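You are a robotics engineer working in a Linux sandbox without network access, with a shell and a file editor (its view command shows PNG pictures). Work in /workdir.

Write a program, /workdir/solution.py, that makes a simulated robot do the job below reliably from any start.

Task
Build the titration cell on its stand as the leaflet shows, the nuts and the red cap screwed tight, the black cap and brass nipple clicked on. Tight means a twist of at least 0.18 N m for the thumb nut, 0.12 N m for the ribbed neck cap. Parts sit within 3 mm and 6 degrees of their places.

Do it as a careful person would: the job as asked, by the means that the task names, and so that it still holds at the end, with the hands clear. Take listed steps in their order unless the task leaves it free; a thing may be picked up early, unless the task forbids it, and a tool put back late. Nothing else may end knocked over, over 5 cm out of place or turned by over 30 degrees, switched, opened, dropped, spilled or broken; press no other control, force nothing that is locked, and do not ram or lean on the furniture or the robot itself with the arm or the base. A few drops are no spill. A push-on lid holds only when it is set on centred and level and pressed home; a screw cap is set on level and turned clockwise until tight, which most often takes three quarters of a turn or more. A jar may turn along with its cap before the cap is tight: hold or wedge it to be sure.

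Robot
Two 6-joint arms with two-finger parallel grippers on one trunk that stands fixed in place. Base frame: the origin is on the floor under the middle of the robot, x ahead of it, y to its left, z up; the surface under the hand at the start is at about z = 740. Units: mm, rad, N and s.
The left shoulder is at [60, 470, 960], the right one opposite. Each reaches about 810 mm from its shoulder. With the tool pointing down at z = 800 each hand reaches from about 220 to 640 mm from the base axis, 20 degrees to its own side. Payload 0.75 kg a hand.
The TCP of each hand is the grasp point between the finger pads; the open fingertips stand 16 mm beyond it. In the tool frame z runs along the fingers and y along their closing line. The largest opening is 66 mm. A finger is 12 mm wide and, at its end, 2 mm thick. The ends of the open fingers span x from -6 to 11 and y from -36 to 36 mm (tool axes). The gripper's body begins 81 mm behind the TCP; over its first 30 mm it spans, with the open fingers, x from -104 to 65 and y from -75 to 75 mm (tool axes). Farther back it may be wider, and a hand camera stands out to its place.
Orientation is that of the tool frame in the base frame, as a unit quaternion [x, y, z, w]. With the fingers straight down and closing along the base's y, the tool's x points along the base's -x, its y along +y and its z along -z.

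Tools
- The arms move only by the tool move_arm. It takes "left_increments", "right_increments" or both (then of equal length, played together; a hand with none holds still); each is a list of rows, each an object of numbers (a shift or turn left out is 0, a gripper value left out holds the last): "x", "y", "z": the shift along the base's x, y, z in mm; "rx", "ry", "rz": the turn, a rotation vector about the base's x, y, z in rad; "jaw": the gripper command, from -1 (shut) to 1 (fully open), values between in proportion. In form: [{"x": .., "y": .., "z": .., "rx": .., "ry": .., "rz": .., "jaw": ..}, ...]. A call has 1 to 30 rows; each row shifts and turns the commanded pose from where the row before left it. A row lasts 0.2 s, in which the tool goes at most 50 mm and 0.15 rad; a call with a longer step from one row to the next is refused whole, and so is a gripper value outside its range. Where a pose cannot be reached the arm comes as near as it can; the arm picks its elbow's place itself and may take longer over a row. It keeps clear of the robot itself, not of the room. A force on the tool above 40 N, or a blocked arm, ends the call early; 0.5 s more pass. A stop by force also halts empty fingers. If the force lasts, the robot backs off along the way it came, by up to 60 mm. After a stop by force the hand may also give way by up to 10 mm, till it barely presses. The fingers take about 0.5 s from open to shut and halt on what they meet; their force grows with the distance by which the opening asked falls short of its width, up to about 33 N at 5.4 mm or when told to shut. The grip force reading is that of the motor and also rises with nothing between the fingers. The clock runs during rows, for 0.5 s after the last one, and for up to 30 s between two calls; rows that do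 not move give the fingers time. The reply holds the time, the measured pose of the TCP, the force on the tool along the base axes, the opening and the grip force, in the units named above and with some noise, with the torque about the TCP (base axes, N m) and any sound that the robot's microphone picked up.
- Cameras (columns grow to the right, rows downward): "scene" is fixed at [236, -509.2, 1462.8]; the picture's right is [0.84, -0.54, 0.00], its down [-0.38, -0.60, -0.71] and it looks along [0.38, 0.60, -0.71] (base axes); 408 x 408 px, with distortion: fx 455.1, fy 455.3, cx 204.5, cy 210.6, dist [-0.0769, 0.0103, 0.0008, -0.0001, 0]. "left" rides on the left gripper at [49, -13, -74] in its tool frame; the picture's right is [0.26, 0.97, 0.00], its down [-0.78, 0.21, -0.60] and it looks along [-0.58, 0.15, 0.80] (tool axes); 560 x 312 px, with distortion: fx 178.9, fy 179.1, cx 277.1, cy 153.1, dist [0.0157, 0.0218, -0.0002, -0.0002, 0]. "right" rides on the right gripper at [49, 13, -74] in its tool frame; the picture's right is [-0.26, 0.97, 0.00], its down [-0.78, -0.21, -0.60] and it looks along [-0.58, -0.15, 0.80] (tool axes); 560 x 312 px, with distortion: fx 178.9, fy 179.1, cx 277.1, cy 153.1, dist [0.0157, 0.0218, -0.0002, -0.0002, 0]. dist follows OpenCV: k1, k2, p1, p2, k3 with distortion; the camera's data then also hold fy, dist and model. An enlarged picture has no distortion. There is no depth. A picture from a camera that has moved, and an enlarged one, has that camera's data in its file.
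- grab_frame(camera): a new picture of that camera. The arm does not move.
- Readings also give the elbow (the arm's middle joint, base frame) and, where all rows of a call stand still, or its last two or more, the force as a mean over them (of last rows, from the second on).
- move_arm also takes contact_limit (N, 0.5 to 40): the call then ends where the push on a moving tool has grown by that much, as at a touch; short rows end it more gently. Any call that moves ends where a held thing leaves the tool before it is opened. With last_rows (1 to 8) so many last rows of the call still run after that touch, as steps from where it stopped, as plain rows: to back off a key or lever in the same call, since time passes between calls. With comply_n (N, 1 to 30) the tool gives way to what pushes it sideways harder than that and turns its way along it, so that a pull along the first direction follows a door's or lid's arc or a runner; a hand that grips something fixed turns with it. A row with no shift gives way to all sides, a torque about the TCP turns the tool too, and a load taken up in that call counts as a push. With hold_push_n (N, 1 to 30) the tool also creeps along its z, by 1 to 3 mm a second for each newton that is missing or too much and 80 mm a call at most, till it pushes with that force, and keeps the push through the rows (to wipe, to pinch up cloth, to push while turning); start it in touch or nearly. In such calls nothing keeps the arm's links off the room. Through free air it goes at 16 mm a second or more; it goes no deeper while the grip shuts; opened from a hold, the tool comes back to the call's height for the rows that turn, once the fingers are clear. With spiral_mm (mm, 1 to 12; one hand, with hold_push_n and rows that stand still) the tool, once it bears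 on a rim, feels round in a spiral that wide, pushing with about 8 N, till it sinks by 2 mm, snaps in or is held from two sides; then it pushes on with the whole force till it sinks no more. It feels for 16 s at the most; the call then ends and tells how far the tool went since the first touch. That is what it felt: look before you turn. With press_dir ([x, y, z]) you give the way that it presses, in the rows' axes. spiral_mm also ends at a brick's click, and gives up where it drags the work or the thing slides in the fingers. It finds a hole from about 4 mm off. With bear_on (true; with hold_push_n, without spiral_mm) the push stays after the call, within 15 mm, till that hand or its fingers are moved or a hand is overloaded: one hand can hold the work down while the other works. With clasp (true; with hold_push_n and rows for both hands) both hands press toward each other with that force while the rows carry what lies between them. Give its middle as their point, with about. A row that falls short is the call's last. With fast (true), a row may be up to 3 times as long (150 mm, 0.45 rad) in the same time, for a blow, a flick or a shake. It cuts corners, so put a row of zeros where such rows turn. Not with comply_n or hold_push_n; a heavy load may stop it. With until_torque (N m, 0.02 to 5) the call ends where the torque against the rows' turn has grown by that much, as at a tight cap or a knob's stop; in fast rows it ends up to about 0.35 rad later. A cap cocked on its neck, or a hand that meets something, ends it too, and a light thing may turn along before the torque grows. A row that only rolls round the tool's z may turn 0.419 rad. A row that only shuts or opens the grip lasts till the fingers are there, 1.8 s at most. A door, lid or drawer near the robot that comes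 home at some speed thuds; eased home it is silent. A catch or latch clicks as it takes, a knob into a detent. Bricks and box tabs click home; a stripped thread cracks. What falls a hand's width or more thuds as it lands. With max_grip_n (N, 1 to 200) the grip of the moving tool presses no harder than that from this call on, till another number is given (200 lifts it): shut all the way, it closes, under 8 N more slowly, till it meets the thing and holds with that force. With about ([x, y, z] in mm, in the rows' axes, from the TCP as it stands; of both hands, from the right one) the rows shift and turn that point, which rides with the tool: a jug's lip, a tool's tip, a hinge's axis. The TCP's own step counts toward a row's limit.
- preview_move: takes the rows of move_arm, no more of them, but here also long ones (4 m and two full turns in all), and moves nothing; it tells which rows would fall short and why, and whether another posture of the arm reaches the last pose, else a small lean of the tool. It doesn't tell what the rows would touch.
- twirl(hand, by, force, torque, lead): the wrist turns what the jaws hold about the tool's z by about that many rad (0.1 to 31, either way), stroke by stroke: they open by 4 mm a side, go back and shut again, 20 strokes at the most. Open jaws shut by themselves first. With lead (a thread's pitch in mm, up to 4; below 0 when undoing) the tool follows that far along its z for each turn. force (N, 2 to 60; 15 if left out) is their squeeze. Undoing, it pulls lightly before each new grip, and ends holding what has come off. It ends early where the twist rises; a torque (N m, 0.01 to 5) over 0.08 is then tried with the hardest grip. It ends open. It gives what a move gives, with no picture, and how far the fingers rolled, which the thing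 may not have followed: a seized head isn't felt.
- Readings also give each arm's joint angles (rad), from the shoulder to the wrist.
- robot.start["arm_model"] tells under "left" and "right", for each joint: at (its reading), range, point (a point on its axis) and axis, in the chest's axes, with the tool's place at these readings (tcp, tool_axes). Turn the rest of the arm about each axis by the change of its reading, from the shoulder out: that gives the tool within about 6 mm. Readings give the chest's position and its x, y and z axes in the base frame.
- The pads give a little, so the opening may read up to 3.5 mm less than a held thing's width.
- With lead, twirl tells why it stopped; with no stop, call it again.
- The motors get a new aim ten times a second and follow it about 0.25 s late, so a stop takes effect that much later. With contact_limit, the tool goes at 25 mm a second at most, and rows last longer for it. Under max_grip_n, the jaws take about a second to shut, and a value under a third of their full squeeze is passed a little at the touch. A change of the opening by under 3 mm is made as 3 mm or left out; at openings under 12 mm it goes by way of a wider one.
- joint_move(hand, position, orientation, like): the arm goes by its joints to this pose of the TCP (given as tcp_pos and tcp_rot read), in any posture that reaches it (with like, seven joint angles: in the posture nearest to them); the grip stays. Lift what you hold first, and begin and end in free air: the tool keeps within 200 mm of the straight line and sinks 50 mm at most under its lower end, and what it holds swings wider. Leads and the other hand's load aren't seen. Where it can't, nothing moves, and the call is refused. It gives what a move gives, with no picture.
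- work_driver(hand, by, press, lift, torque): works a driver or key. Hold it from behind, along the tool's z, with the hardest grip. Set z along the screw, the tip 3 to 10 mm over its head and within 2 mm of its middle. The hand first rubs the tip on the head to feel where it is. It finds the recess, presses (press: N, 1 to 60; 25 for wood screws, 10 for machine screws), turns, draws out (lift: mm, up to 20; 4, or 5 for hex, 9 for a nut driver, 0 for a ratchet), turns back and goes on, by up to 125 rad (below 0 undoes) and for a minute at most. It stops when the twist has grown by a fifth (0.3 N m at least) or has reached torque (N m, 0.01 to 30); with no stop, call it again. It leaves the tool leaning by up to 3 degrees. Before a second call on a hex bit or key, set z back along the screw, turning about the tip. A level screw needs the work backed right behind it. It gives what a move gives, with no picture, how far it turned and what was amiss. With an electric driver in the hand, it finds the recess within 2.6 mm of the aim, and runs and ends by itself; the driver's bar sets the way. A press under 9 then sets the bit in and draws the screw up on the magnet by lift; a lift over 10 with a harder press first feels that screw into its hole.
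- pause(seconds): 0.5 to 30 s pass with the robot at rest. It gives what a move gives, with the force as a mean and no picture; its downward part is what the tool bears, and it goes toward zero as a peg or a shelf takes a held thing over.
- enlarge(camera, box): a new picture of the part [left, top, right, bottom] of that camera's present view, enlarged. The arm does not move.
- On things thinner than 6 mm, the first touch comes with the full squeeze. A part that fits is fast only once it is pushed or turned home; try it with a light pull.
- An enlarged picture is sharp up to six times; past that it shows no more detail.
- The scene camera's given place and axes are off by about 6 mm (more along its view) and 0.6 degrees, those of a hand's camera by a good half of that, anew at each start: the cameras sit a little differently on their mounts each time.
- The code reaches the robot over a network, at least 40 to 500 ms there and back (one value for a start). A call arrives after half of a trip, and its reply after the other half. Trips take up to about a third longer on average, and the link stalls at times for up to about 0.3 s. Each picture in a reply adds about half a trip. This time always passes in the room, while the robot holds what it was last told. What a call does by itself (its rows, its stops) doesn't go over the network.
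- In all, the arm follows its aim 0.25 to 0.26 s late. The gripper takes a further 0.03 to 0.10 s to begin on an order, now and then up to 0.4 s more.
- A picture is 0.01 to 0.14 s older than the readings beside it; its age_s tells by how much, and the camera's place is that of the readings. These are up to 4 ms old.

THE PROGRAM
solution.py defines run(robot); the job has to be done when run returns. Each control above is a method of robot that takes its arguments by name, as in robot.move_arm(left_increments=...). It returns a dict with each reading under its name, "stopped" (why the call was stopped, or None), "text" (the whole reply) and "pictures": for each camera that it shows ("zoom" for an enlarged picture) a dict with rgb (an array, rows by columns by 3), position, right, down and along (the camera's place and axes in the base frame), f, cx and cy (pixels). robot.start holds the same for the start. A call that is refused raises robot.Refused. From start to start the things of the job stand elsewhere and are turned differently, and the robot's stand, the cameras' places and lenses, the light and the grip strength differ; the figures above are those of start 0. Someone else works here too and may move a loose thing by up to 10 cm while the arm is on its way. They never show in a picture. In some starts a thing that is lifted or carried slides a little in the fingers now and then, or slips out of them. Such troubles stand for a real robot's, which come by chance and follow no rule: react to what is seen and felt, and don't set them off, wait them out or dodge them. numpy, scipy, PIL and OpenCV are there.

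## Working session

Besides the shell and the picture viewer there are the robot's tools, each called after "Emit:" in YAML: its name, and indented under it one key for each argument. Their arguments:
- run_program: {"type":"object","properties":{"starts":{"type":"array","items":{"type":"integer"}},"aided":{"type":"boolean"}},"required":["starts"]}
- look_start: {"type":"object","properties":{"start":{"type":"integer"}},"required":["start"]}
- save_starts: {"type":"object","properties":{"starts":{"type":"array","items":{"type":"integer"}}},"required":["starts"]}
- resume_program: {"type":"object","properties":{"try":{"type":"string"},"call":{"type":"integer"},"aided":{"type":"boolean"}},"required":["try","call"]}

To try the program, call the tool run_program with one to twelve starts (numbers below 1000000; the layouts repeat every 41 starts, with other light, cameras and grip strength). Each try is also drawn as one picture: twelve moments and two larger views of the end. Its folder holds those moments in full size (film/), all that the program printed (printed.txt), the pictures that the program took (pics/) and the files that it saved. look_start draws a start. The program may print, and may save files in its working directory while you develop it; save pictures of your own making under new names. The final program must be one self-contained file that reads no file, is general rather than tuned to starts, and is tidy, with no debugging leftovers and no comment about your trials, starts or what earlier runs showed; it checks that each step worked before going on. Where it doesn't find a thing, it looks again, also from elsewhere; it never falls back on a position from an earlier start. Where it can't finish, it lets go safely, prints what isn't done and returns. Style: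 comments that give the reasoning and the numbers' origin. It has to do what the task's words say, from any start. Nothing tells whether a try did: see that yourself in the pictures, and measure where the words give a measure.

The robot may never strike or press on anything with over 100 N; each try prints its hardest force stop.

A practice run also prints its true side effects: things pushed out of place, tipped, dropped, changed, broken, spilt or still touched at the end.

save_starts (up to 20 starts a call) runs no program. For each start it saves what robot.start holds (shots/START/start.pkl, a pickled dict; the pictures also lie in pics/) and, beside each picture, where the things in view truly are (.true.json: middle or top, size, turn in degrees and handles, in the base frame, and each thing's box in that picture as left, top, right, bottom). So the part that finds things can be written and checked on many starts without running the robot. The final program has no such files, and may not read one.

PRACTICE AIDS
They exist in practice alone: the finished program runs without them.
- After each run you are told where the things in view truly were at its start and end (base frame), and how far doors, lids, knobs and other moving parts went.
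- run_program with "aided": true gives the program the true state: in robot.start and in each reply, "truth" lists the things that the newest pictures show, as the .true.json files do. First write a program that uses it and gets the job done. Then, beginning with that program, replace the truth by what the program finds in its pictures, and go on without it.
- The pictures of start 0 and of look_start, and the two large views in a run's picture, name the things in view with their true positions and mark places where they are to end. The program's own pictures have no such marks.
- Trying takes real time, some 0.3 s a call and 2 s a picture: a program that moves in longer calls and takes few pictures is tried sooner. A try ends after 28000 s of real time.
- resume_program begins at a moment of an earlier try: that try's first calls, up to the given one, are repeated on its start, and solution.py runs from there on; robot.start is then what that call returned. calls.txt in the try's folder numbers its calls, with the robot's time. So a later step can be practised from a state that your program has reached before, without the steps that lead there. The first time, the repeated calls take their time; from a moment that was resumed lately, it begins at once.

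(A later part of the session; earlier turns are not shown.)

View /tmp/m.png

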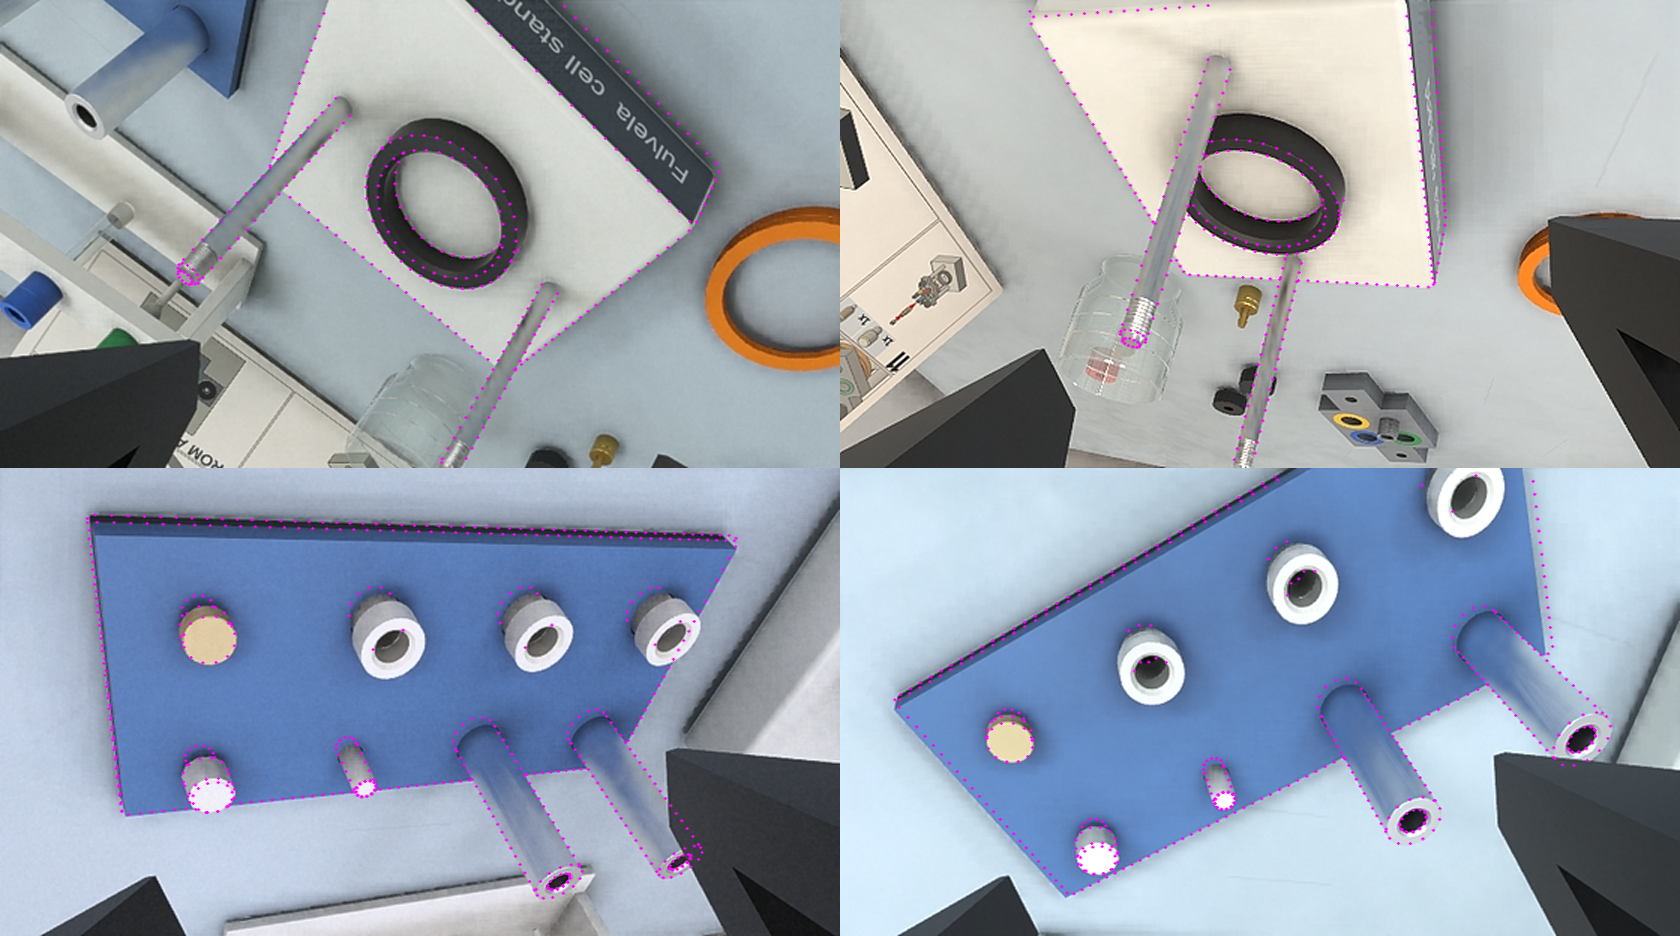

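```bash
cd /workdir; ls; ls runs dev; wc -l dev/*.py solution.py; cat dev/kin.py
```

```text
dev
pics
runs
shots
solution.py
start0
dev:
__pycache__
dims.py
kin.py
mont.py
vis.py

runs:
002_start0
003_start0
004_start0
004_start1
005_start1
006_start1
007_start1
008_start1
009_start0
010_start0
011_start0
012_start0
012_start1
012_start2
012_start3
   43 dev/dims.py
  125 dev/kin.py
   19 dev/mont.py
  191 dev/vis.py
   30 solution.py
  408 total
import numpy as np, pickle
from scipy.spatial.transform import Rotation as Rot
def rx(a): c,s=np.cos(a),np.sin(a); return np.array([[1,0,0],[0,c,-s],[0,s,c]])
def ry(a): c,s=np.cos(a),np.sin(a); return np.array([[c,0,s],[0,1,0],[-s,0,c]])
def rz(a): c,s=np.cos(a),np.sin(a); return np.array([[c,-s,0],[s,c,0],[0,0,1]])
UP=305.85; FORE=300.0; HAND=199.8; BEND=0.19597
EZ=np.array([0,0,1.])
def wrap(a): return (a+np.pi)%(2*np.pi)-np.pi
class Kin:
    def __init__(s,side,start):
        s.side=side; s.s=1 if side=='right' else -1
        m=start['arm_model'][side]
        s.S=np.array(m['point'][1])+start['chest position']
        s.q0=np.delete(m['at'],2); s.lim=np.delete(m['range'],2,0)
    def fk(s,q,full=False):
        A=rz(s.s*q[0]); E=s.S+A@ry(q[1]+BEND)@EZ*UP
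        B=A@ry(q[1]+q[2]); W=E+B@EZ*FORE
        C=B@rz(s.s*q[3]); R=C@ry(q[4])@rz(s.s*q[5]); p=W+R[:,2]*HAND
        if not full: return p,R
        ax=np.array([s.s*EZ,A[:,1],A[:,1],s.s*B[:,2],C[:,1],s.s*R[:,2]])
        pt=np.array([s.S,s.S,E,W,W,W])
        J=np.vstack([np.cross(ax,p-pt).T,ax.T])
        return p,R,J,E,W
    def ik(s,p,R,near=None):
        W=p-R[:,2]*HAND-s.S; r=np.hypot(W[0],W[1]); d=np.linalg.norm(W)
        c=(d*d-UP*UP-FORE*FORE)/(2*UP*FORE)
        if c>0.9995: return None
        e=np.arccos(c); az=np.arctan2(W[1],W[0])
        a=np.arctan2(r,W[2])-np.arctan2(FORE*np.sin(e),UP+FORE*np.cos(e))
        M=(rz(az)@ry(a+e)).T@R
        q5=np.arccos(np.clip(M[2,2],-1,1)); q4=np.arctan2(M[1,2],M[0,2]); q6=np.arctan2(M[2,1],-M[2,0])
        q=np.array([s.s*az,a-BEND,e+BEND,s.s*q4,q5,s.s*q6])
        if abs(q[3])>np.pi/2: q[3]=wrap(q[3]+np.pi); q[4]=-q[4]; q[5]=wrap(q[5]+np.pi)
        return q
def tool(az,tilt,roll=0.):
    """fingers pointing down, swung out by tilt toward azimuth az"""
    return rz(az)@ry(np.pi-tilt)@rz(roll)
class Log:
    def __init__(s,robot):
        s.r=robot; s.start=robot.start; s.Refused=robot.Refused; s.n=0; s.f=open('log.pkl','wb'); s.note={}
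        s.dump('start',{},robot.start)
    def dump(s,name,k,r):
        d={a:b for a,b in r.items() if a not in('pictures',)}
        d['pictures']={c:{a:b for a,b in p.items() if a!='rgb'} for c,p in r.get('pictures',{}).items()}
        pickle.dump((s.n,name,k,d,dict(s.note)),s.f); s.f.flush()
    def __getattr__(s,name):
        def f(**k):
            s.n+=1
            r=getattr(s.r,name)(**k); s.dump(name,k,r); return r
        return f
def load(d):
    f=open(d+'/log.pkl','rb'); o=[]
    while True:
        try: o.append(pickle.load(f))
        except EOFError: return o
class Arm(Kin):
    def __init__(s,robot,side):
        super().__init__(side,robot.start); s.r=robot; s.qc=s.q0.copy(); s.last=robot.start
    def rows(s,qs):
        out=[]; p0,R0=s.fk(s.qc)
        for q in qs:
            p,R=s.fk(q); d=p-p0; w=Rot.from_matrix(R@R0.T).as_rotvec()
            out.append(dict(zip(('x','y','z','rx','ry','rz'),map(float,np.r_[d,w])))); p0,R0=p,R
        s.qc=np.array(qs[-1]); return out
    def play(s,qs,jaw=None,**k):
        for i in range(0,len(qs),30):
            rows=s.rows(qs[i:i+30])
            if jaw is not None: rows[0]['jaw']=jaw
            s.r.note[s.side+'_qc']=s.qc.copy()
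            s.last=s.r.move_arm(**{s.side+'_increments':rows},**k)
            if s.last['stopped']: print('STOP',s.last['stopped'])
            if 'out of reach' in s.last['text']:
                print('REACH',s.r.n,[v for a,v in s.last.items() if 'reach' in a]); jm(s,*s.fk(readq(s,s.last))); break
        return s.last
    def goq(s,q,jaw=None,hold=0):
        n=1
        while True:
            qs=[s.qc+(q-s.qc)*i/n for i in range(n+1)]; P=[s.fk(a) for a in qs]
            if all(np.linalg.norm(a[0]-b[0])<40 and Rot.from_matrix(a[1]@b[1].T).magnitude()<0.14 for a,b in zip(P,P[1:])): break
            n+=1
        return s.play(qs[1:]+[q]*hold,jaw)
    def go(s,p,R,jaw=None,hold=0):
        q=s.ik(np.array(p,float),R)
        if q is None: print('unreachable',p); return None
        return s.goq(q,jaw,hold)
def readq(k,r):
    q=np.delete(r[k.side+'_joint angles'],2).astype(float)
    p,R,J,_,_=k.fk(q,True)
    A=np.vstack([np.eye(6)/0.0004,J[:3]/0.08]); b=np.r_[np.zeros(6),(np.array(r[k.side+'_tcp_pos'])-p)/0.08]
    return q+np.linalg.lstsq(A,b,rcond=None)[0]
def jm(a,p,R):
    a.qc=a.ik(np.array(p,float),R); a.r.note[a.side+'_qc']=a.qc.copy()
    a.last=a.r.joint_move(hand=a.side,position=list(map(float,p)),orientation=Rot.from_matrix(R).as_quat().tolist(),like=np.insert(a.qc,2,0).tolist())
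def campose(k,r):
    p=np.array(r[k.side+'_tcp_pos']); R=Rot.from_quat(r[k.side+'_tcp_rot']).as_matrix()
    s=k.s
    C=np.array([[-0.2567*s,0.9665,0],[-0.7752,-0.2059*s,-0.5973],[-0.5773,-0.1533*s,0.802]])
    return p+R@np.array([49,13*s,-73.7]), C@R.T
def zoom(arm,P,rad,cam=None):
    r=arm.r
    if cam=='scene':
        p=r.start['pictures']['scene']; c=p['position']; C=np.array([p['right'],p['down'],p['along']]); asp=1
    else:
        cam=arm.side; p=r.start['pictures'][cam]; c,C=campose(arm,arm.last); asp=560/312
    v=C@(np.array(P)-c); x=v[:2]/v[2]; r2=x@x; x=x*(1+p['dist'][0]*r2+p['dist'][1]*r2*r2)
    u=p['f']*x+[p['cx'],p['cy']]; h=p['f']*rad/v[2]
    H,W=p['rgb'].shape[:2]; h=min(h,H/2); u=np.clip(u,[h*asp,h],[W-h*asp,H-h])
    try: return r.enlarge(camera=cam,box=[max(0,float(u[0]-h*asp)),max(0,float(u[1]-h)),min(W,float(u[0]+h*asp)),min(H,float(u[1]+h))])['pictures']['zoom']
    except r.Refused as e: print('refused',e)
def truth(r):
    T={}
    for t in r.start['truth']: T.setdefault(t['name'],[]).append(t)
    return T

def viewpose(arm,P,tilt,dist,daz=0.,roll=0.,off=-0.5):
    """TCP pose from which the hand camera sees P at dist, off (tan) above the picture's middle"""
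    P=np.array(P,float); az=np.arctan2(*(P-arm.S)[1::-1])+daz; R=tool(az,tilt,roll); s=arm.s
    C=np.array([[-0.2567*s,0.9665,0],[-0.7752,-0.2059*s,-0.5973],[-0.5773,-0.1533*s,0.802]])
    d=C.T@np.array([0,off,1.]); d/=np.linalg.norm(d)
    return P-R@(np.array([49,13*s,-73.7])+d*dist),R
def view(arm,P,tilt,dist,rad,daz=0.,roll=0.,off=-0.5,wide=False):
    p,R=viewpose(arm,P,tilt,dist,daz,roll,off)
    if arm.go(p+[0,0,6],R,hold=2) is None: return
    if wide: arm.r.grab_frame(camera=arm.side)
    return zoom(arm,P,rad)
```

```bash
cd /workdir; cat dev/vis.py; cat dev/dims.py; cat dev/mont.py
```

```text
import numpy as np, cv2
from scipy.spatial.transform import Rotation as Rot
EZ=np.array([0,0,1.])
def unit(v):
    v=np.asarray(v,float); return v/np.maximum(np.linalg.norm(v,axis=-1,keepdims=True),1e-12)
def turn(w): return cv2.Rodrigues(np.asarray(w,float))[0]

class Lathe:
    def __init__(self, profile, at=(0,0,0), glass=False, lines=(), plain=()):
        self.rz=np.array(profile,float); self.at=np.array(at,float); self.glass=glass; self.lines=list(lines); self.plain=plain
    def edges(self, eye, step, ref=None):
        ref=ref or self
        eye=eye-self.at; rho,phi=np.hypot(eye[0],eye[1]),np.arctan2(eye[1],eye[0])
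        rz=self.rz; seg=np.roll(rz,-1,0)-rz; nrm=unit(seg[:,::-1]*[1,-1]); out=[]
        rseg=np.roll(ref.rz,-1,0)-ref.rz
        def ring(r,z,n,a):
            c,s=np.cos(a),np.sin(a)
            return (np.stack([r*c,r*s,z+0*a],1),np.stack([-s,c,0*a],1),np.stack([n[0]*c,n[0]*s,n[1]+0*a],1))
        for i,(r,z) in enumerate(rz):
            if ref.rz[i,0]>0 and i not in self.plain:
                n=max(12,int(2*np.pi*ref.rz[i,0]/step))
                out.append(ring(r,z,unit(nrm[i]+nrm[i-1]),(np.arange(n)+.5)*2*np.pi/n))
            if rseg[i,1]>0.5*step or (rseg[i,1]>0 and np.hypot(*rseg[i])>step):
                n=max(1,int(np.hypot(*rseg[i])/step)); k=(np.arange(n)+.5)/n
                c=(r-nrm[i,1]*(eye[2]-z)/nrm[i,0])/max(rho,1e-6)
                for sg in (1,-1):
                    a=phi+sg*np.arccos(np.clip(c,-1,1))+0*k
                    P,_,N=ring(r+k*seg[i,0],z+k*seg[i,1],nrm[i],a)
                    t=unit(seg[i]); T=np.stack([t[0]*np.cos(a),t[0]*np.sin(a),t[1]+0*a],1)
                    out.append((P,T,N*(1 if abs(c)<1 else -3)))
        for (r,z),(r0,_) in zip(self.lines,ref.lines):
            n=max(12,int(2*np.pi*r0/step)); out.append(ring(r,z,(.7,.7),(np.arange(n)+.5)*2*np.pi/n))
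        P,T,N=(np.vstack(a) for a in zip(*out))
        return P+self.at,T,N
    def hides(self, eye, P):
        hid=np.zeros(len(P),bool)
        if self.glass: return hid
        o=eye-self.at; d=P-eye
        dd=d[:,0]**2+d[:,1]**2+1e-9; od=o[0]*d[:,0]+o[1]*d[:,1]; oo=o[0]**2+o[1]**2
        near=np.flatnonzero(oo-od*od/dd<self.rz[:,0].max()**2)
        dd,od,dz=dd[near],od[near],d[near,2]+1e-9
        for (r0,z0),(r1,z1) in zip(self.rz,np.roll(self.rz,-1,0)):
            if abs(z1-z0)<1e-6:
                t=(z0-o[2])/dz; rr=oo+2*t*od+t*t*dd
                hid[near]|=(t>0)&(t<1)&(rr>min(r0,r1)**2)&(rr<max(r0,r1)**2)
            elif r0+r1>0:
                k=(r1-r0)/(z1-z0); m=r0+k*(o[2]-z0)
                a=dd-(k*dz)**2+1e-12; b=od-m*k*dz; disc=b*b-a*(oo-m*m); root=np.sqrt(np.maximum(disc,0))
                for t in ((-b-root)/a,(-b+root)/a):
                    z=o[2]+t*dz
                    hid[near]|=(disc>0)&(t>0)&(t<1)&(z>min(z0,z1))&(z<max(z0,z1))
        return hid

class Block:
    def __init__(self, lo, hi, quiet=False):
        self.lo=np.array(lo,float); self.hi=np.array(hi,float); self.quiet=quiet
    def edges(self, eye, step, ref=None):
        ref=ref or self; out=[]; mid=(self.lo+self.hi)/2; half=(self.hi-self.lo)/2; I=np.eye(3)
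        for a in range(3):
            n=max(1,int((ref.hi-ref.lo)[a]/step)); k=(np.arange(n)+.5)/n*2-1
            for s1 in (1,-1):
                for s2 in (1,-1):
                    side=s1*I[a-1]+s2*I[a-2]
                    out.append((mid+(side+k[:,None]*I[a])*half,np.tile(I[a],(n,1)),np.tile(side*.7,(n,1))))
        return tuple(np.vstack(a) for a in zip(*out))
    def hides(self, eye, P):
        d=P-eye+1e-9; t0,t1=(self.lo-eye)/d,(self.hi-eye)/d
        enter,leave=np.minimum(t0,t1).max(1),np.maximum(t0,t1).min(1)
        return (enter<leave)&(enter<1)&(leave>0)

class Body:
    def __init__(self, shape, p, R=np.eye(3)):
        self.shape=shape; self.p=np.array(p,float); self.R=np.array(R,float)
    def moved(self,x,about=None):
        about=self.p if about is None else about
        W=turn(x[3:]); return Body(self.shape,about+W@(self.p-about)+x[:3],W@self.R)
    def local(self,P): return (P-self.p)@self.R
    def hides(self,eye,P):
        e,Q=self.local(eye),self.local(P); hid=np.zeros(len(P),bool)
        for s in self.shape: hid|=s.hides(e,Q)
        return hid
    def edges(self,eye,step,ref=None):
        e=self.local(eye)
        P,T,N=(np.vstack(a) for a in zip(*[s.edges(e,step,r) for s,r in zip(self.shape,ref or self.shape) if not getattr(s,'quiet',False)]))
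        return P@self.R.T+self.p,T@self.R.T,N@self.R.T

class View:
    def __init__(self,pic):
        self.rgb=pic['rgb']; self.f=pic['f']; self.centre=np.array([pic['cx'],pic['cy']])
        self.eye=np.array(pic['position'],float); C=np.array([pic['right'],pic['down'],pic['along']],float)
        u,_,vt=np.linalg.svd(C); self.C=u@vt
        self.size=np.array(self.rgb.shape[1::-1]); self.img=cv2.GaussianBlur(self.rgb.astype(np.float32),(0,0),0.8)
        self.mask=None; self._maps=None
    def project(self,P):
        X=(P-self.eye)@self.C.T
        return self.f*X[...,:2]/np.maximum(X[...,2:],1e-3)+self.centre
    def normals(self,P,T):
        t=unit(self.project(P+0.05*T)-self.project(P)); return t[:,::-1]*[1,-1]
    def jacobian(self,P,n,about):
        X=(P-self.eye)@self.C.T
        g=np.c_[n,-(n*X[:,:2]).sum(1)/X[:,2]]*(self.f/X[:,2:])@self.C
        return np.c_[g,np.cross(P-about,g)]
    def inside(self,u,margin=3):
        ok=((u>margin)&(u<self.size-1-margin)).all(1)
        if self.mask is not None:
            k=np.clip(u,0,self.size-1).astype(int); ok&=~self.mask[k[:,1],k[:,0]]
        return ok
    def peaks(self,u,n,reach):
        s=np.arange(-reach-2,reach+3,dtype=np.float32); t=n[:,::-1]*[1,-1]; prof=0
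        for k in (-2.5,0,2.5):
            m=((u+k*t)[:,None]+s[:,None]*n[:,None]).astype(np.float32)
            prof=prof+cv2.remap(self.img,m[...,0],m[...,1],cv2.INTER_LINEAR,borderMode=cv2.BORDER_REPLICATE)
        g=np.linalg.norm(prof[:,2:]-prof[:,:-2],axis=2)/6
        a,b,c=g[:,:-2],g[:,1:-1],g[:,2:]
        top=(b>=a)&(b>c); d=s[2:-2]+np.where(top,0.5*(a-c)/np.minimum(a-2*b+c,-1e-6),0)
        return d,np.where(top,b*b/(b*b+EDGE**2)*(b>1.2),0)
    def maps(self):
        if self._maps is None:
            im=cv2.resize(self.img,None,fx=.5,fy=.5,interpolation=cv2.INTER_AREA)
            gx,gy=(cv2.Sobel(im,cv2.CV_32F,*d)/16 for d in ((1,0),(0,1)))
            xx,xy,yy=(gx*gx).sum(2),(gx*gy).sum(2),(gy*gy).sum(2); m=xx+yy
            c2,s2=(xx-yy)/(m+1e-6),2*xy/(m+1e-6); st=m/(m+EDGE**2); self._maps=[]
            for k in range(12):
                a=2*np.pi*k/12
                r=(st*np.clip(c2*np.cos(a)+s2*np.sin(a),0,1)**3).astype(np.float32)
                r=cv2.GaussianBlur(cv2.dilate(r,np.ones((2,2))),(0,0),1.0)
                self._maps.append(r-0.7*cv2.blur(r,(15,15)))
        return self._maps
EDGE=4.0

def visible(view,bodies,others=(),px=7,margin=3):
    step=px*min(np.linalg.norm(b.p-view.eye) for b in bodies)/view.f
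    P,T,N=(np.vstack(a) for a in zip(*[b.edges(view.eye,step) for b in bodies]))
    idx=np.flatnonzero(view.inside(view.project(P),margin))
    for b in list(bodies)+list(others):
        idx=idx[~b.hides(view.eye,P[idx]+0.25*N[idx])]
    return P[idx],T[idx],idx,step

def search(view,P,T,reach,count=1):
    """best shifts of the outline in the picture, px"""
    maps=view.maps(); S=int(reach/2)+1; k=max(1,len(P)//250); P,T=P[::k],T[::k]
    u=view.project(P); n=view.normals(P,T); o=np.round(np.arctan2(n[:,1],n[:,0])/np.pi*12).astype(int)%12
    h,w=maps[0].shape; score=np.zeros((2*S+1,2*S+1),np.float32)
    for (x,y),b in zip(np.round((u-.5)/2).astype(int)-S,o):
        x0,y0,x1,y1=max(x,0),max(y,0),min(x+2*S+1,w),min(y+2*S+1,h)
        if x1>x0 and y1>y0: score[y0-y:y1-y,x0-x:x1-x]+=maps[b][y0:y1,x0:x1]
    out=[]
    for _ in range(count):
        y,x=np.unravel_index(score.argmax(),score.shape); out.append((score[y,x]/len(P),2.0*np.array([x-S,y-S])))
        score[max(y-4,0):y+5,max(x-4,0):x+5]=-1e9
    return out

def assign(d,s,pred,sigma):
    r=s*np.exp(-0.5*((d-pred[:,None])/sigma)**2); tot=r.sum(1)
    return (r*d).sum(1)/(tot+1e-9),tot/(tot+0.25)

def refine(view,bodies,others,prior,about,x=None,sigmas=(6,3,1.5,0.9)):
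    """twist x (about) of the bodies, prior = information matrix on x"""
    x=np.zeros(6) if x is None else x.copy()
    for sigma in sigmas:
        P,T,_,_=visible(view,[b.moved(x,about) for b in bodies],others)
        if len(P)<8: return x,0,np.zeros((6,6)),0
        u=view.project(P); n=view.normals(P,T); d,s=view.peaks(u,n,int(3*sigma)+2)
        J=view.jacobian(P,n,about+x[:3]); dx=np.zeros(6)
        for _ in range(6):
            tgt,w=assign(d,s,J@dx,sigma); H=J.T@(J*w[:,None])/(4*sigma**2)
            dx=np.linalg.solve(H+prior,J.T@(w*tgt)/(4*sigma**2)-prior@x)
        x=np.r_[x[:3]+dx[:3],Rot.from_matrix(turn(dx[3:])@turn(x[3:])).as_rotvec()]
    return x,w.mean(),H,len(P)

def locate(view,bodies,others,spread,about=None,reach=None,depths=(0,),count=2):
    about=bodies[0].p if about is None else about
    prior=np.diag(1/np.square(spread)) if np.ndim(spread)==1 else np.linalg.inv(spread)
    ray=unit(about-view.eye); dist=(about-view.eye)@view.C[2]; starts=[]
    for dz in depths if reach else ():
        x=np.r_[ray*dz,0,0,0]
        P,T,_,_=visible(view,[b.moved(x,about) for b in bodies],others,margin=-reach*view.f/dist/2)
        if len(P)<8: continue
        for sc,sh in search(view,P,T,reach*view.f/dist,count):
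            starts.append((sc,x+np.r_[sh@view.C[:2]*(dist+dz)/view.f,0,0,0]))
    starts=[x for _,x in sorted(starts,key=lambda a:-a[0])[:count]] or [np.zeros(6)]
    return max((refine(view,bodies,others,prior,about,x) for x in starts),key=lambda r:r[1])

def draw(view,bodies,others=(),scale=2,img=None,col=(255,0,255)):
    im=cv2.resize(view.rgb,None,fx=scale,fy=scale,interpolation=cv2.INTER_CUBIC) if img is None else img
    P,T,_,_=visible(view,bodies,others)
    for u in view.project(P): cv2.circle(im,tuple(np.round(((u+.5)*scale-.5)*16).astype(int)),14,col,-1,cv2.LINE_AA,4)
    return im
def loadpic(f):
    import json
    p=json.load(open(f[:-4]+'.json')); p['rgb']=cv2.imread(f)[...,::-1].copy(); return p
from vis import *
from kin import rz
from scipy.optimize import least_squares
from mont import mont
def bundle(make,D,free,views,bodies,rounds=(3,1.5,0.9,0.7),prior=None):
    """views[i] sees bodies[i] (pose only); make(D)->shape"""
    D=dict(D)
    for sigma in rounds:
        ref=make(D); data=[]
        for v,b in zip(views,bodies):
            b.shape=ref; P,T,idx,step=visible(v,[b]); u=v.project(P); n=v.normals(P,T); d,s=v.peaks(u,n,int(3*sigma)+2)
            data.append([idx,step,u,n,d,s])
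        def pred(z):
            E=dict(D); E.update({k:D[k]+z[i] for i,k in enumerate(free)}); sh=make(E); out=[]
            for j,(v,b,(idx,step,u,n,d,s)) in enumerate(zip(views,bodies,data)):
                bb=Body(sh,b.p,b.R).moved(z[len(free)+6*j:][:6]); P=bb.edges(v.eye,step,ref)[0][idx]
                out.append(((v.project(P)-u)*n).sum(1))
            return np.concatenate(out)
        nz=len(free)+6*len(views); eps=1e-4; p0=pred(np.zeros(nz))
        J=np.stack([(pred(eps*np.eye(nz)[i])-p0)/eps for i in range(nz)],1); z=np.zeros(nz)
        d=np.vstack([a[4] for a in data]); s=np.vstack([a[5] for a in data])
        reg=np.r_[np.full(len(free),1.0),np.tile(prior if prior is not None else [.01,.01,.01,100,100,100],len(views))]
        for _ in range(10):
            t,w=assign(d,s,J@z,sigma); H=J.T@(J*w[:,None])+np.diag(reg); z=np.linalg.solve(H,J.T@(w*t))
        for i,k in enumerate(free): D[k]+=z[i]
        for j,b in enumerate(bodies):
            m=b.moved(z[len(free)+6*j:][:6]); b.p,b.R=m.p,m.R
    sd=np.sqrt(np.diag(np.linalg.inv(H)))
    print('support %.2f rms %.2f'%(w.mean(),np.sqrt((w*(t-J@z)**2).sum()/w.sum())),' '.join('%s=%.2f(%.2f)'%(k,D[k],sd[i]) for i,k in enumerate(free)))
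    for b in bodies: b.shape=make(D)
    return D
import glob
from kin import load,Kin,readq
def pictures(d):
    o=load(d); fs=sorted([f for f in glob.glob(d+'/pics/*.png') if not f.split('/')[-1].startswith('000_')],key=lambda f:int(f.split('/')[-1].split('_')[0]))
    out=[]; last=o[0][3]; k=0
    for n,name,kw,r,note in o[1:]:
        if 'left_tcp_pos' in r: last=r
        for c in r['pictures']:
            out.append(dict(file=fs[k],cam=kw.get('camera'),read=last,note=note,n=n)); k+=1
    return o[0][3],out
def tr(start,name,i=0):
    t=[t for t in start['truth'] if t['name']==name][i]; return np.array(t['centre']),np.radians(t['yaw'])
import sys,glob
from PIL import Image, ImageDraw
def mont(fs,cols=3,scale=1.0,out='/tmp/m.png'):
    ims=[Image.open(f).convert('RGB') if isinstance(f,str) else Image.fromarray(f) for f in fs]
    w=int(max(i.width for i in ims)*scale); h=int(max(i.height for i in ims)*scale)
    W=Image.new('RGB',(w*cols,h*((len(ims)+cols-1)//cols)))
    for k,(i,f) in enumerate(zip(ims,fs)):
        i=i.resize((int(i.width*scale),int(i.height*scale)),Image.LANCZOS)
        if isinstance(f,str): ImageDraw.Draw(i).text((2,2),f.split('/')[-1][:-4],fill=(255,255,0))
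        W.paste(i,((k%cols)*w,(k//cols)*h))
    W.save(out)
if __name__=='__main__':
    d=sys.argv[1]
    if d=='last': d=sorted(glob.glob('/workdir/runs/*'))[-1]
    fs=sorted(glob.glob(d+'/pics/*.png'),key=lambda f:int(f.split('/')[-1].split('_')[0]))
    sel=sys.argv[2]
    if ':' in sel: a,b=map(int,sel.split(':')); fs=[f for f in fs if a<=int(f.split('/')[-1].split('_')[0])<=b]
    else: n=list(map(int,sel.split(','))); fs=[f for f in fs if int(f.split('/')[-1].split('_')[0]) in n]
    mont(fs,int(sys.argv[3]) if len(sys.argv)>3 else 3,float(sys.argv[4]) if len(sys.argv)>4 else 1)
```

View /workdir/start0/pics/000_scene.png

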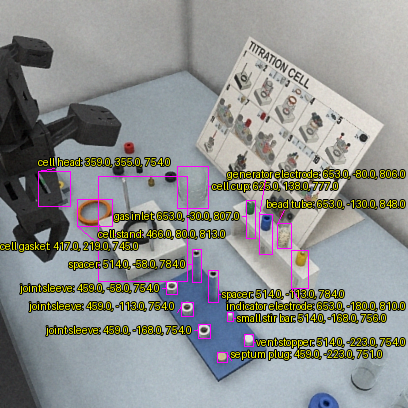

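```bash
cd /workdir; ls runs/002_start0/pics | grep png | tr '\n' ' '; echo; ls runs/010_start0/pics | grep png | wc -l; ls runs/011_start0/pics | grep png | wc -l; python3 dev/mont.py runs/002_start0 1:12 4 1; cat solution.py; cat shots/0/pics/*scene.true.json | head -60
```

```text
000_left.png 000_right.png 000_scene.png 001_zoom.png 002_zoom.png 003_zoom.png 004_zoom.png 005_zoom.png 006_zoom.png 007_zoom.png 008_zoom.png 009_zoom.png 
18
20
import sys; sys.path.insert(0,'/workdir/dev')
from kin import *
def run(robot):
    r=Log(robot); L=Arm(r,'left'); R=Arm(r,'right'); T=truth(r)
    rng=np.random.default_rng(1)
    jm(L,[350,330,1000],tool(-0.5,0))
    jm(R,[350,-300,1000],tool(0.5,0))
    def views(A,P,n,rad,zmin,tag,dist):
        r.note['tag']=tag; k=0; tries=0
        while k<n and tries<2000:
            tries+=1
            flip=k>=n*0.7
            args=(rng.uniform(0,0.9),rng.uniform(*dist)); kw=dict(daz=rng.uniform(-.5,.5),roll=(rng.uniform(-.7,.7) if not flip else rng.uniform(1.5,2.9)),off=-0.4)
            p,Rm=viewpose(A,P,*args,**kw); q=A.ik(p,Rm)
            if q is None or p[2]<zmin or q[2]<0.45 or abs(q[5])>2.95 or q[4]<0.2 or abs(q[3])>1.2 or q[2]>2.5: continue
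            if min(A.fk(A.qc+(q-A.qc)*t)[0][2] for t in np.linspace(0,1,8))<zmin-15: continue
            view(A,P,*args,rad,**kw); k+=1
            if k%3==0:
                A.goq(A.qc+rng.normal(size=6)*np.array([.012,.01,.015,.03,.03,.03]),hold=1); zoom(A,P,rad)
    h=T['cell head'][0]['centre']; s=T['cell stand'][0]['centre']
    views(L,[h[0],h[1],752],15,62,880,'head',(200,260))
    L.go([400,250,1020],tool(-0.5,0))
    views(L,[s[0],s[1],800],15,95,960,'stand',(260,330))
    L.go([400,250,1020],tool(-0.5,0))
    L.go([350,330,1000],tool(-0.5,0))
    R.go([400,-100,1030],tool(0.8,0.3))
    views(R,[s[0],s[1],800],15,95,960,'stand',(260,330))
    R.go([400,-100,1030],tool(0.8,0.3))
    t=(np.array(T['joint sleeve'][1]['centre'])+T['small stir bar'][0]['centre'])/2
    views(R,[t[0],t[1],750],15,85,920,'tray',(240,300))
{"time_s": 0.0, "things": [{"name": "cell stand", "centre": [466.0, 80.0, 813.0], "size": [150.0, 130.0, 147.0], "yaw": -92.0, "tilt": 0, "foot_top_z": [740.0, 887.0], "box": [98, 176, 187, 281]}, {"name": "cell cup", "centre": [625.0, 138.0, 777.0], "size": [66.0, 66.0, 75.0], "yaw": -81.0, "tilt": 0, "foot_top_z": [740.0, 815.0], "box": [177, 166, 208, 208]}, {"name": "cell gasket", "centre": [417.0, 219.0, 745.0], "size": [75.0, 75.0, 10.0], "yaw": -93.0, "tilt": 0, "foot_top_z": [740.0, 750.0], "box": [77, 199, 112, 226]}, {"name": "cell head", "centre": [359.0, 355.0, 754.0], "size": [142.0, 74.0, 28.0], "yaw": -86.0, "tilt": 0, "foot_top_z": [740.0, 768.0], "box": [38, 171, 70, 206]}, {"name": "spacer", "centre": [514.0, -58.0, 784.0], "size": [18.0, 18.0, 80.0], "yaw": -90.0, "tilt": 0, "foot_top_z": [744.0, 823.0], "box": [192, 249, 201, 282]}, {"name": "spacer", "centre": [514.0, -113.0, 784.0], "size": [18.0, 18.0, 80.0], "yaw": -90.0, "tilt":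 0, "foot_top_z": [744.0, 823.0], "box": [208, 270, 218, 302]}, {"name": "small stir bar", "centre": [514.0, -168.0, 756.0], "size": [9.0, 9.0, 25.0], "yaw": -90.0, "tilt": 0, "foot_top_z": [744.0, 769.0], "box": [227, 312, 233, 321]}, {"name": "joint sleeve", "centre": [459.0, -58.0, 754.0], "size": [21.0, 21.0, 21.0], "yaw": -90.0, "tilt": 0, "foot_top_z": [744.0, 765.0], "box": [166, 281, 177, 294]}, {"name": "joint sleeve", "centre": [459.0, -113.0, 754.0], "size": [21.0, 21.0, 21.0], "yaw": -90.0, "tilt": 0, "foot_top_z": [744.0, 765.0], "box": [181, 302, 193, 316]}, {"name": "joint sleeve", "centre": [459.0, -168.0, 754.0], "size": [21.0, 21.0, 21.0], "yaw": -90.0, "tilt": 0, "foot_top_z": [744.0, 765.0], "box": [198, 324, 210, 338]}, {"name": "septum plug", "centre": [459.0, -223.0, 751.0], "size": [15.0, 15.0, 15.0], "yaw": -90.0, "tilt": 0, "foot_top_z": [744.0, 759.0], "box": [217, 352, 227, 362]}, {"name": "generator electrode", "centre": [653.0, -80.0, 806.0], "size": [19.0, 19.0, 101.0], "yaw": -90.0, "tilt": 0, "foot_top_z": [756.0, 857.0], "box": [259, 214, 272, 254]}, {"name": "indicator electrode", "centre": [653.0, -180.0, 810.0], "size": [18.0, 18.0, 104.0], "yaw": -90.0, "tilt": 0, "foot_top_z": [758.0, 862.0], "box": [291, 250, 308, 288]}, {"name": "gas inlet", "centre": [653.0, -30.0, 807.0], "size": [18.0, 18.0, 102.0], "yaw": -90.0, "tilt": 0, "foot_top_z": [756.0, 858.0], "box": [246, 200, 255, 238]}, {"name": "bead tube", "centre": [653.0, -130.0, 848.0], "size": [21.0, 21.0, 59.0], "yaw": -90.0, "tilt": 0, "foot_top_z": [819.0, 878.0], "box": [277, 223, 291, 248]}, {"name": "vent stopper", "centre": [514.0, -223.0, 754.0], "size": [16.0, 16.0, 21.0], "yaw": -90.0, "tilt": 0, "foot_top_z": [744.0, 765.0], "box": [244, 334, 253, 346]}]}
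```

View /tmp/m.png

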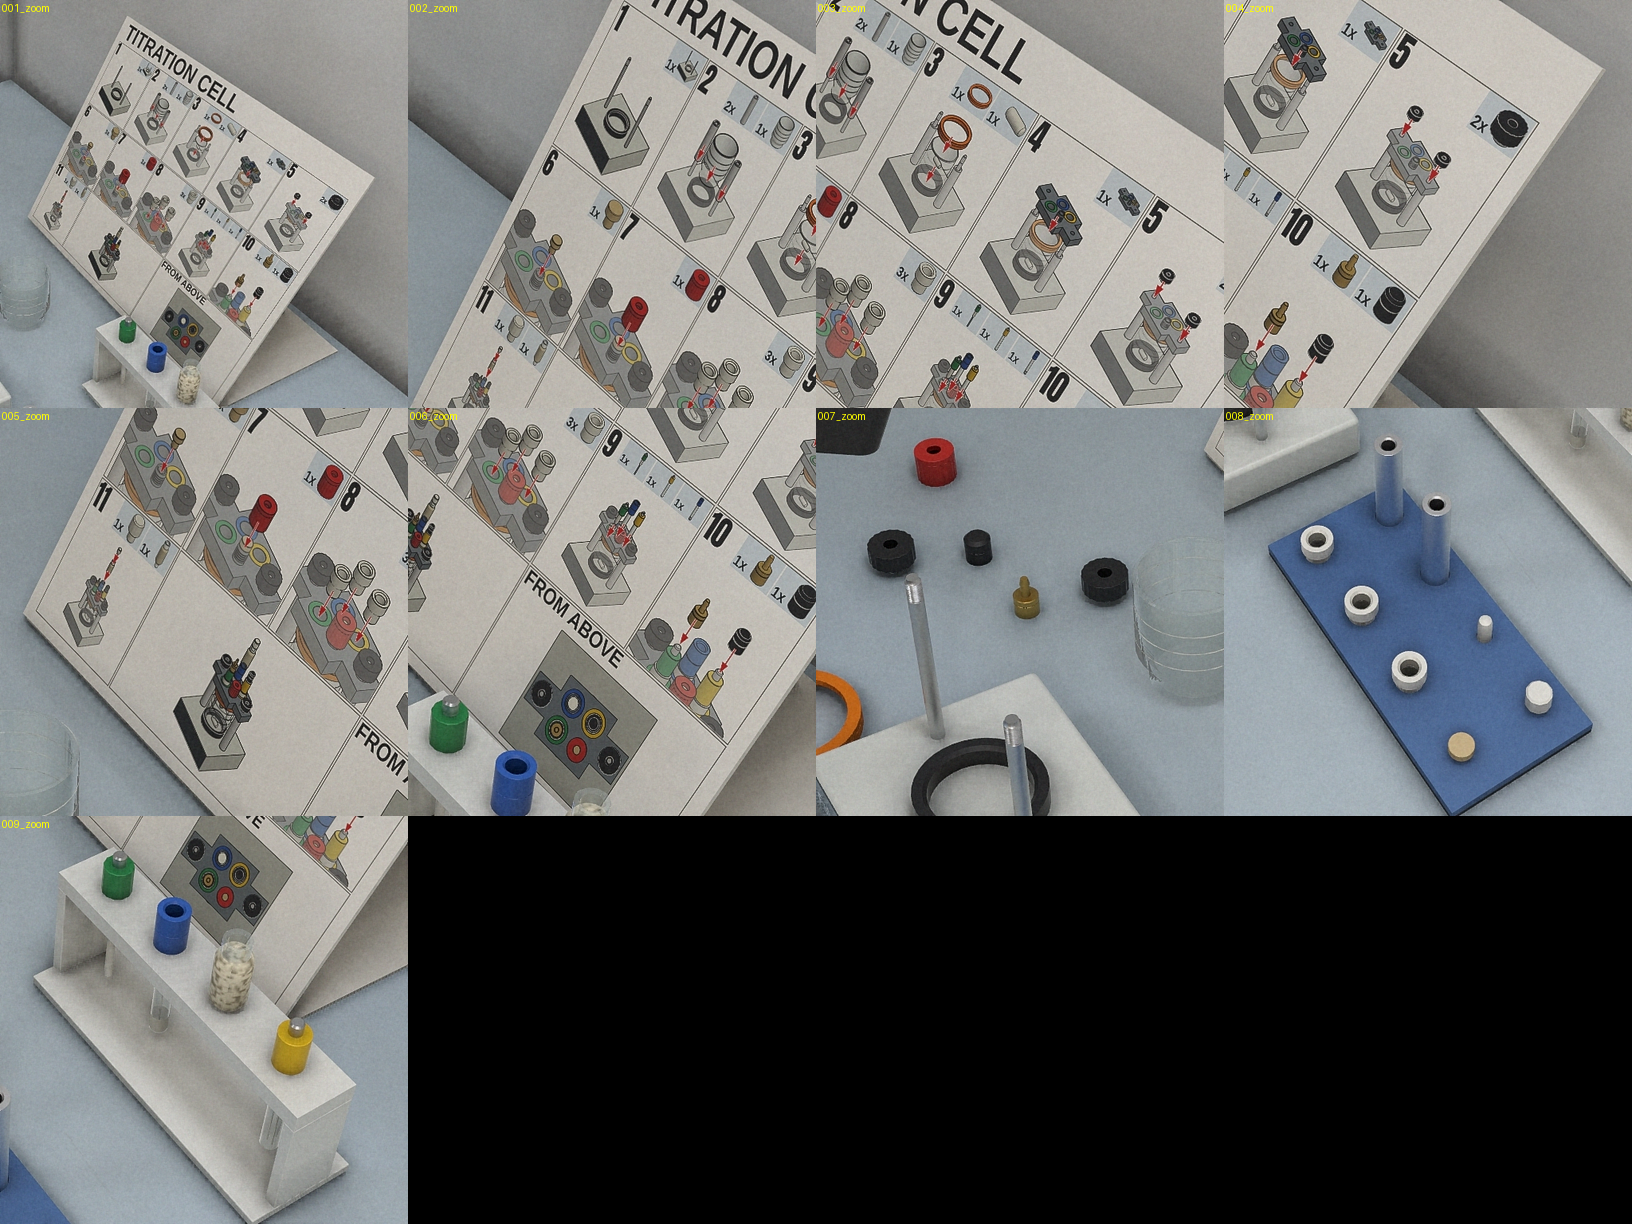

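```bash
cd /workdir; ls runs/010_start0/pics | grep png | tr '\n' ' '; ls runs/011_start0/pics | grep png | tr '\n' ' '; python3 dev/mont.py runs/010_start0 1:99 3 1; cp /tmp/m.png /tmp/m1.png;  python3 dev/mont.py runs/011_start0 1:99 3 1
```

```text
000_left.png 000_right.png 000_scene.png 005_zoom.png 008_zoom.png 012_zoom.png 017_zoom.png 020_zoom.png 032_left.png 038_zoom.png 040_zoom.png 042_zoom.png 045_zoom.png 048_zoom.png 052_zoom.png 054_zoom.png 057_zoom.png 059_zoom.png 000_left.png 000_right.png 000_scene.png 005_zoom.png 007_zoom.png 011_zoom.png 013_zoom.png 017_zoom.png 019_zoom.png 021_zoom.png 024_zoom.png 026_zoom.png 029_zoom.png 032_left.png 034_zoom.png 036_zoom.png 040_zoom.png 045_zoom.png 048_zoom.png 051_zoom.png 
```

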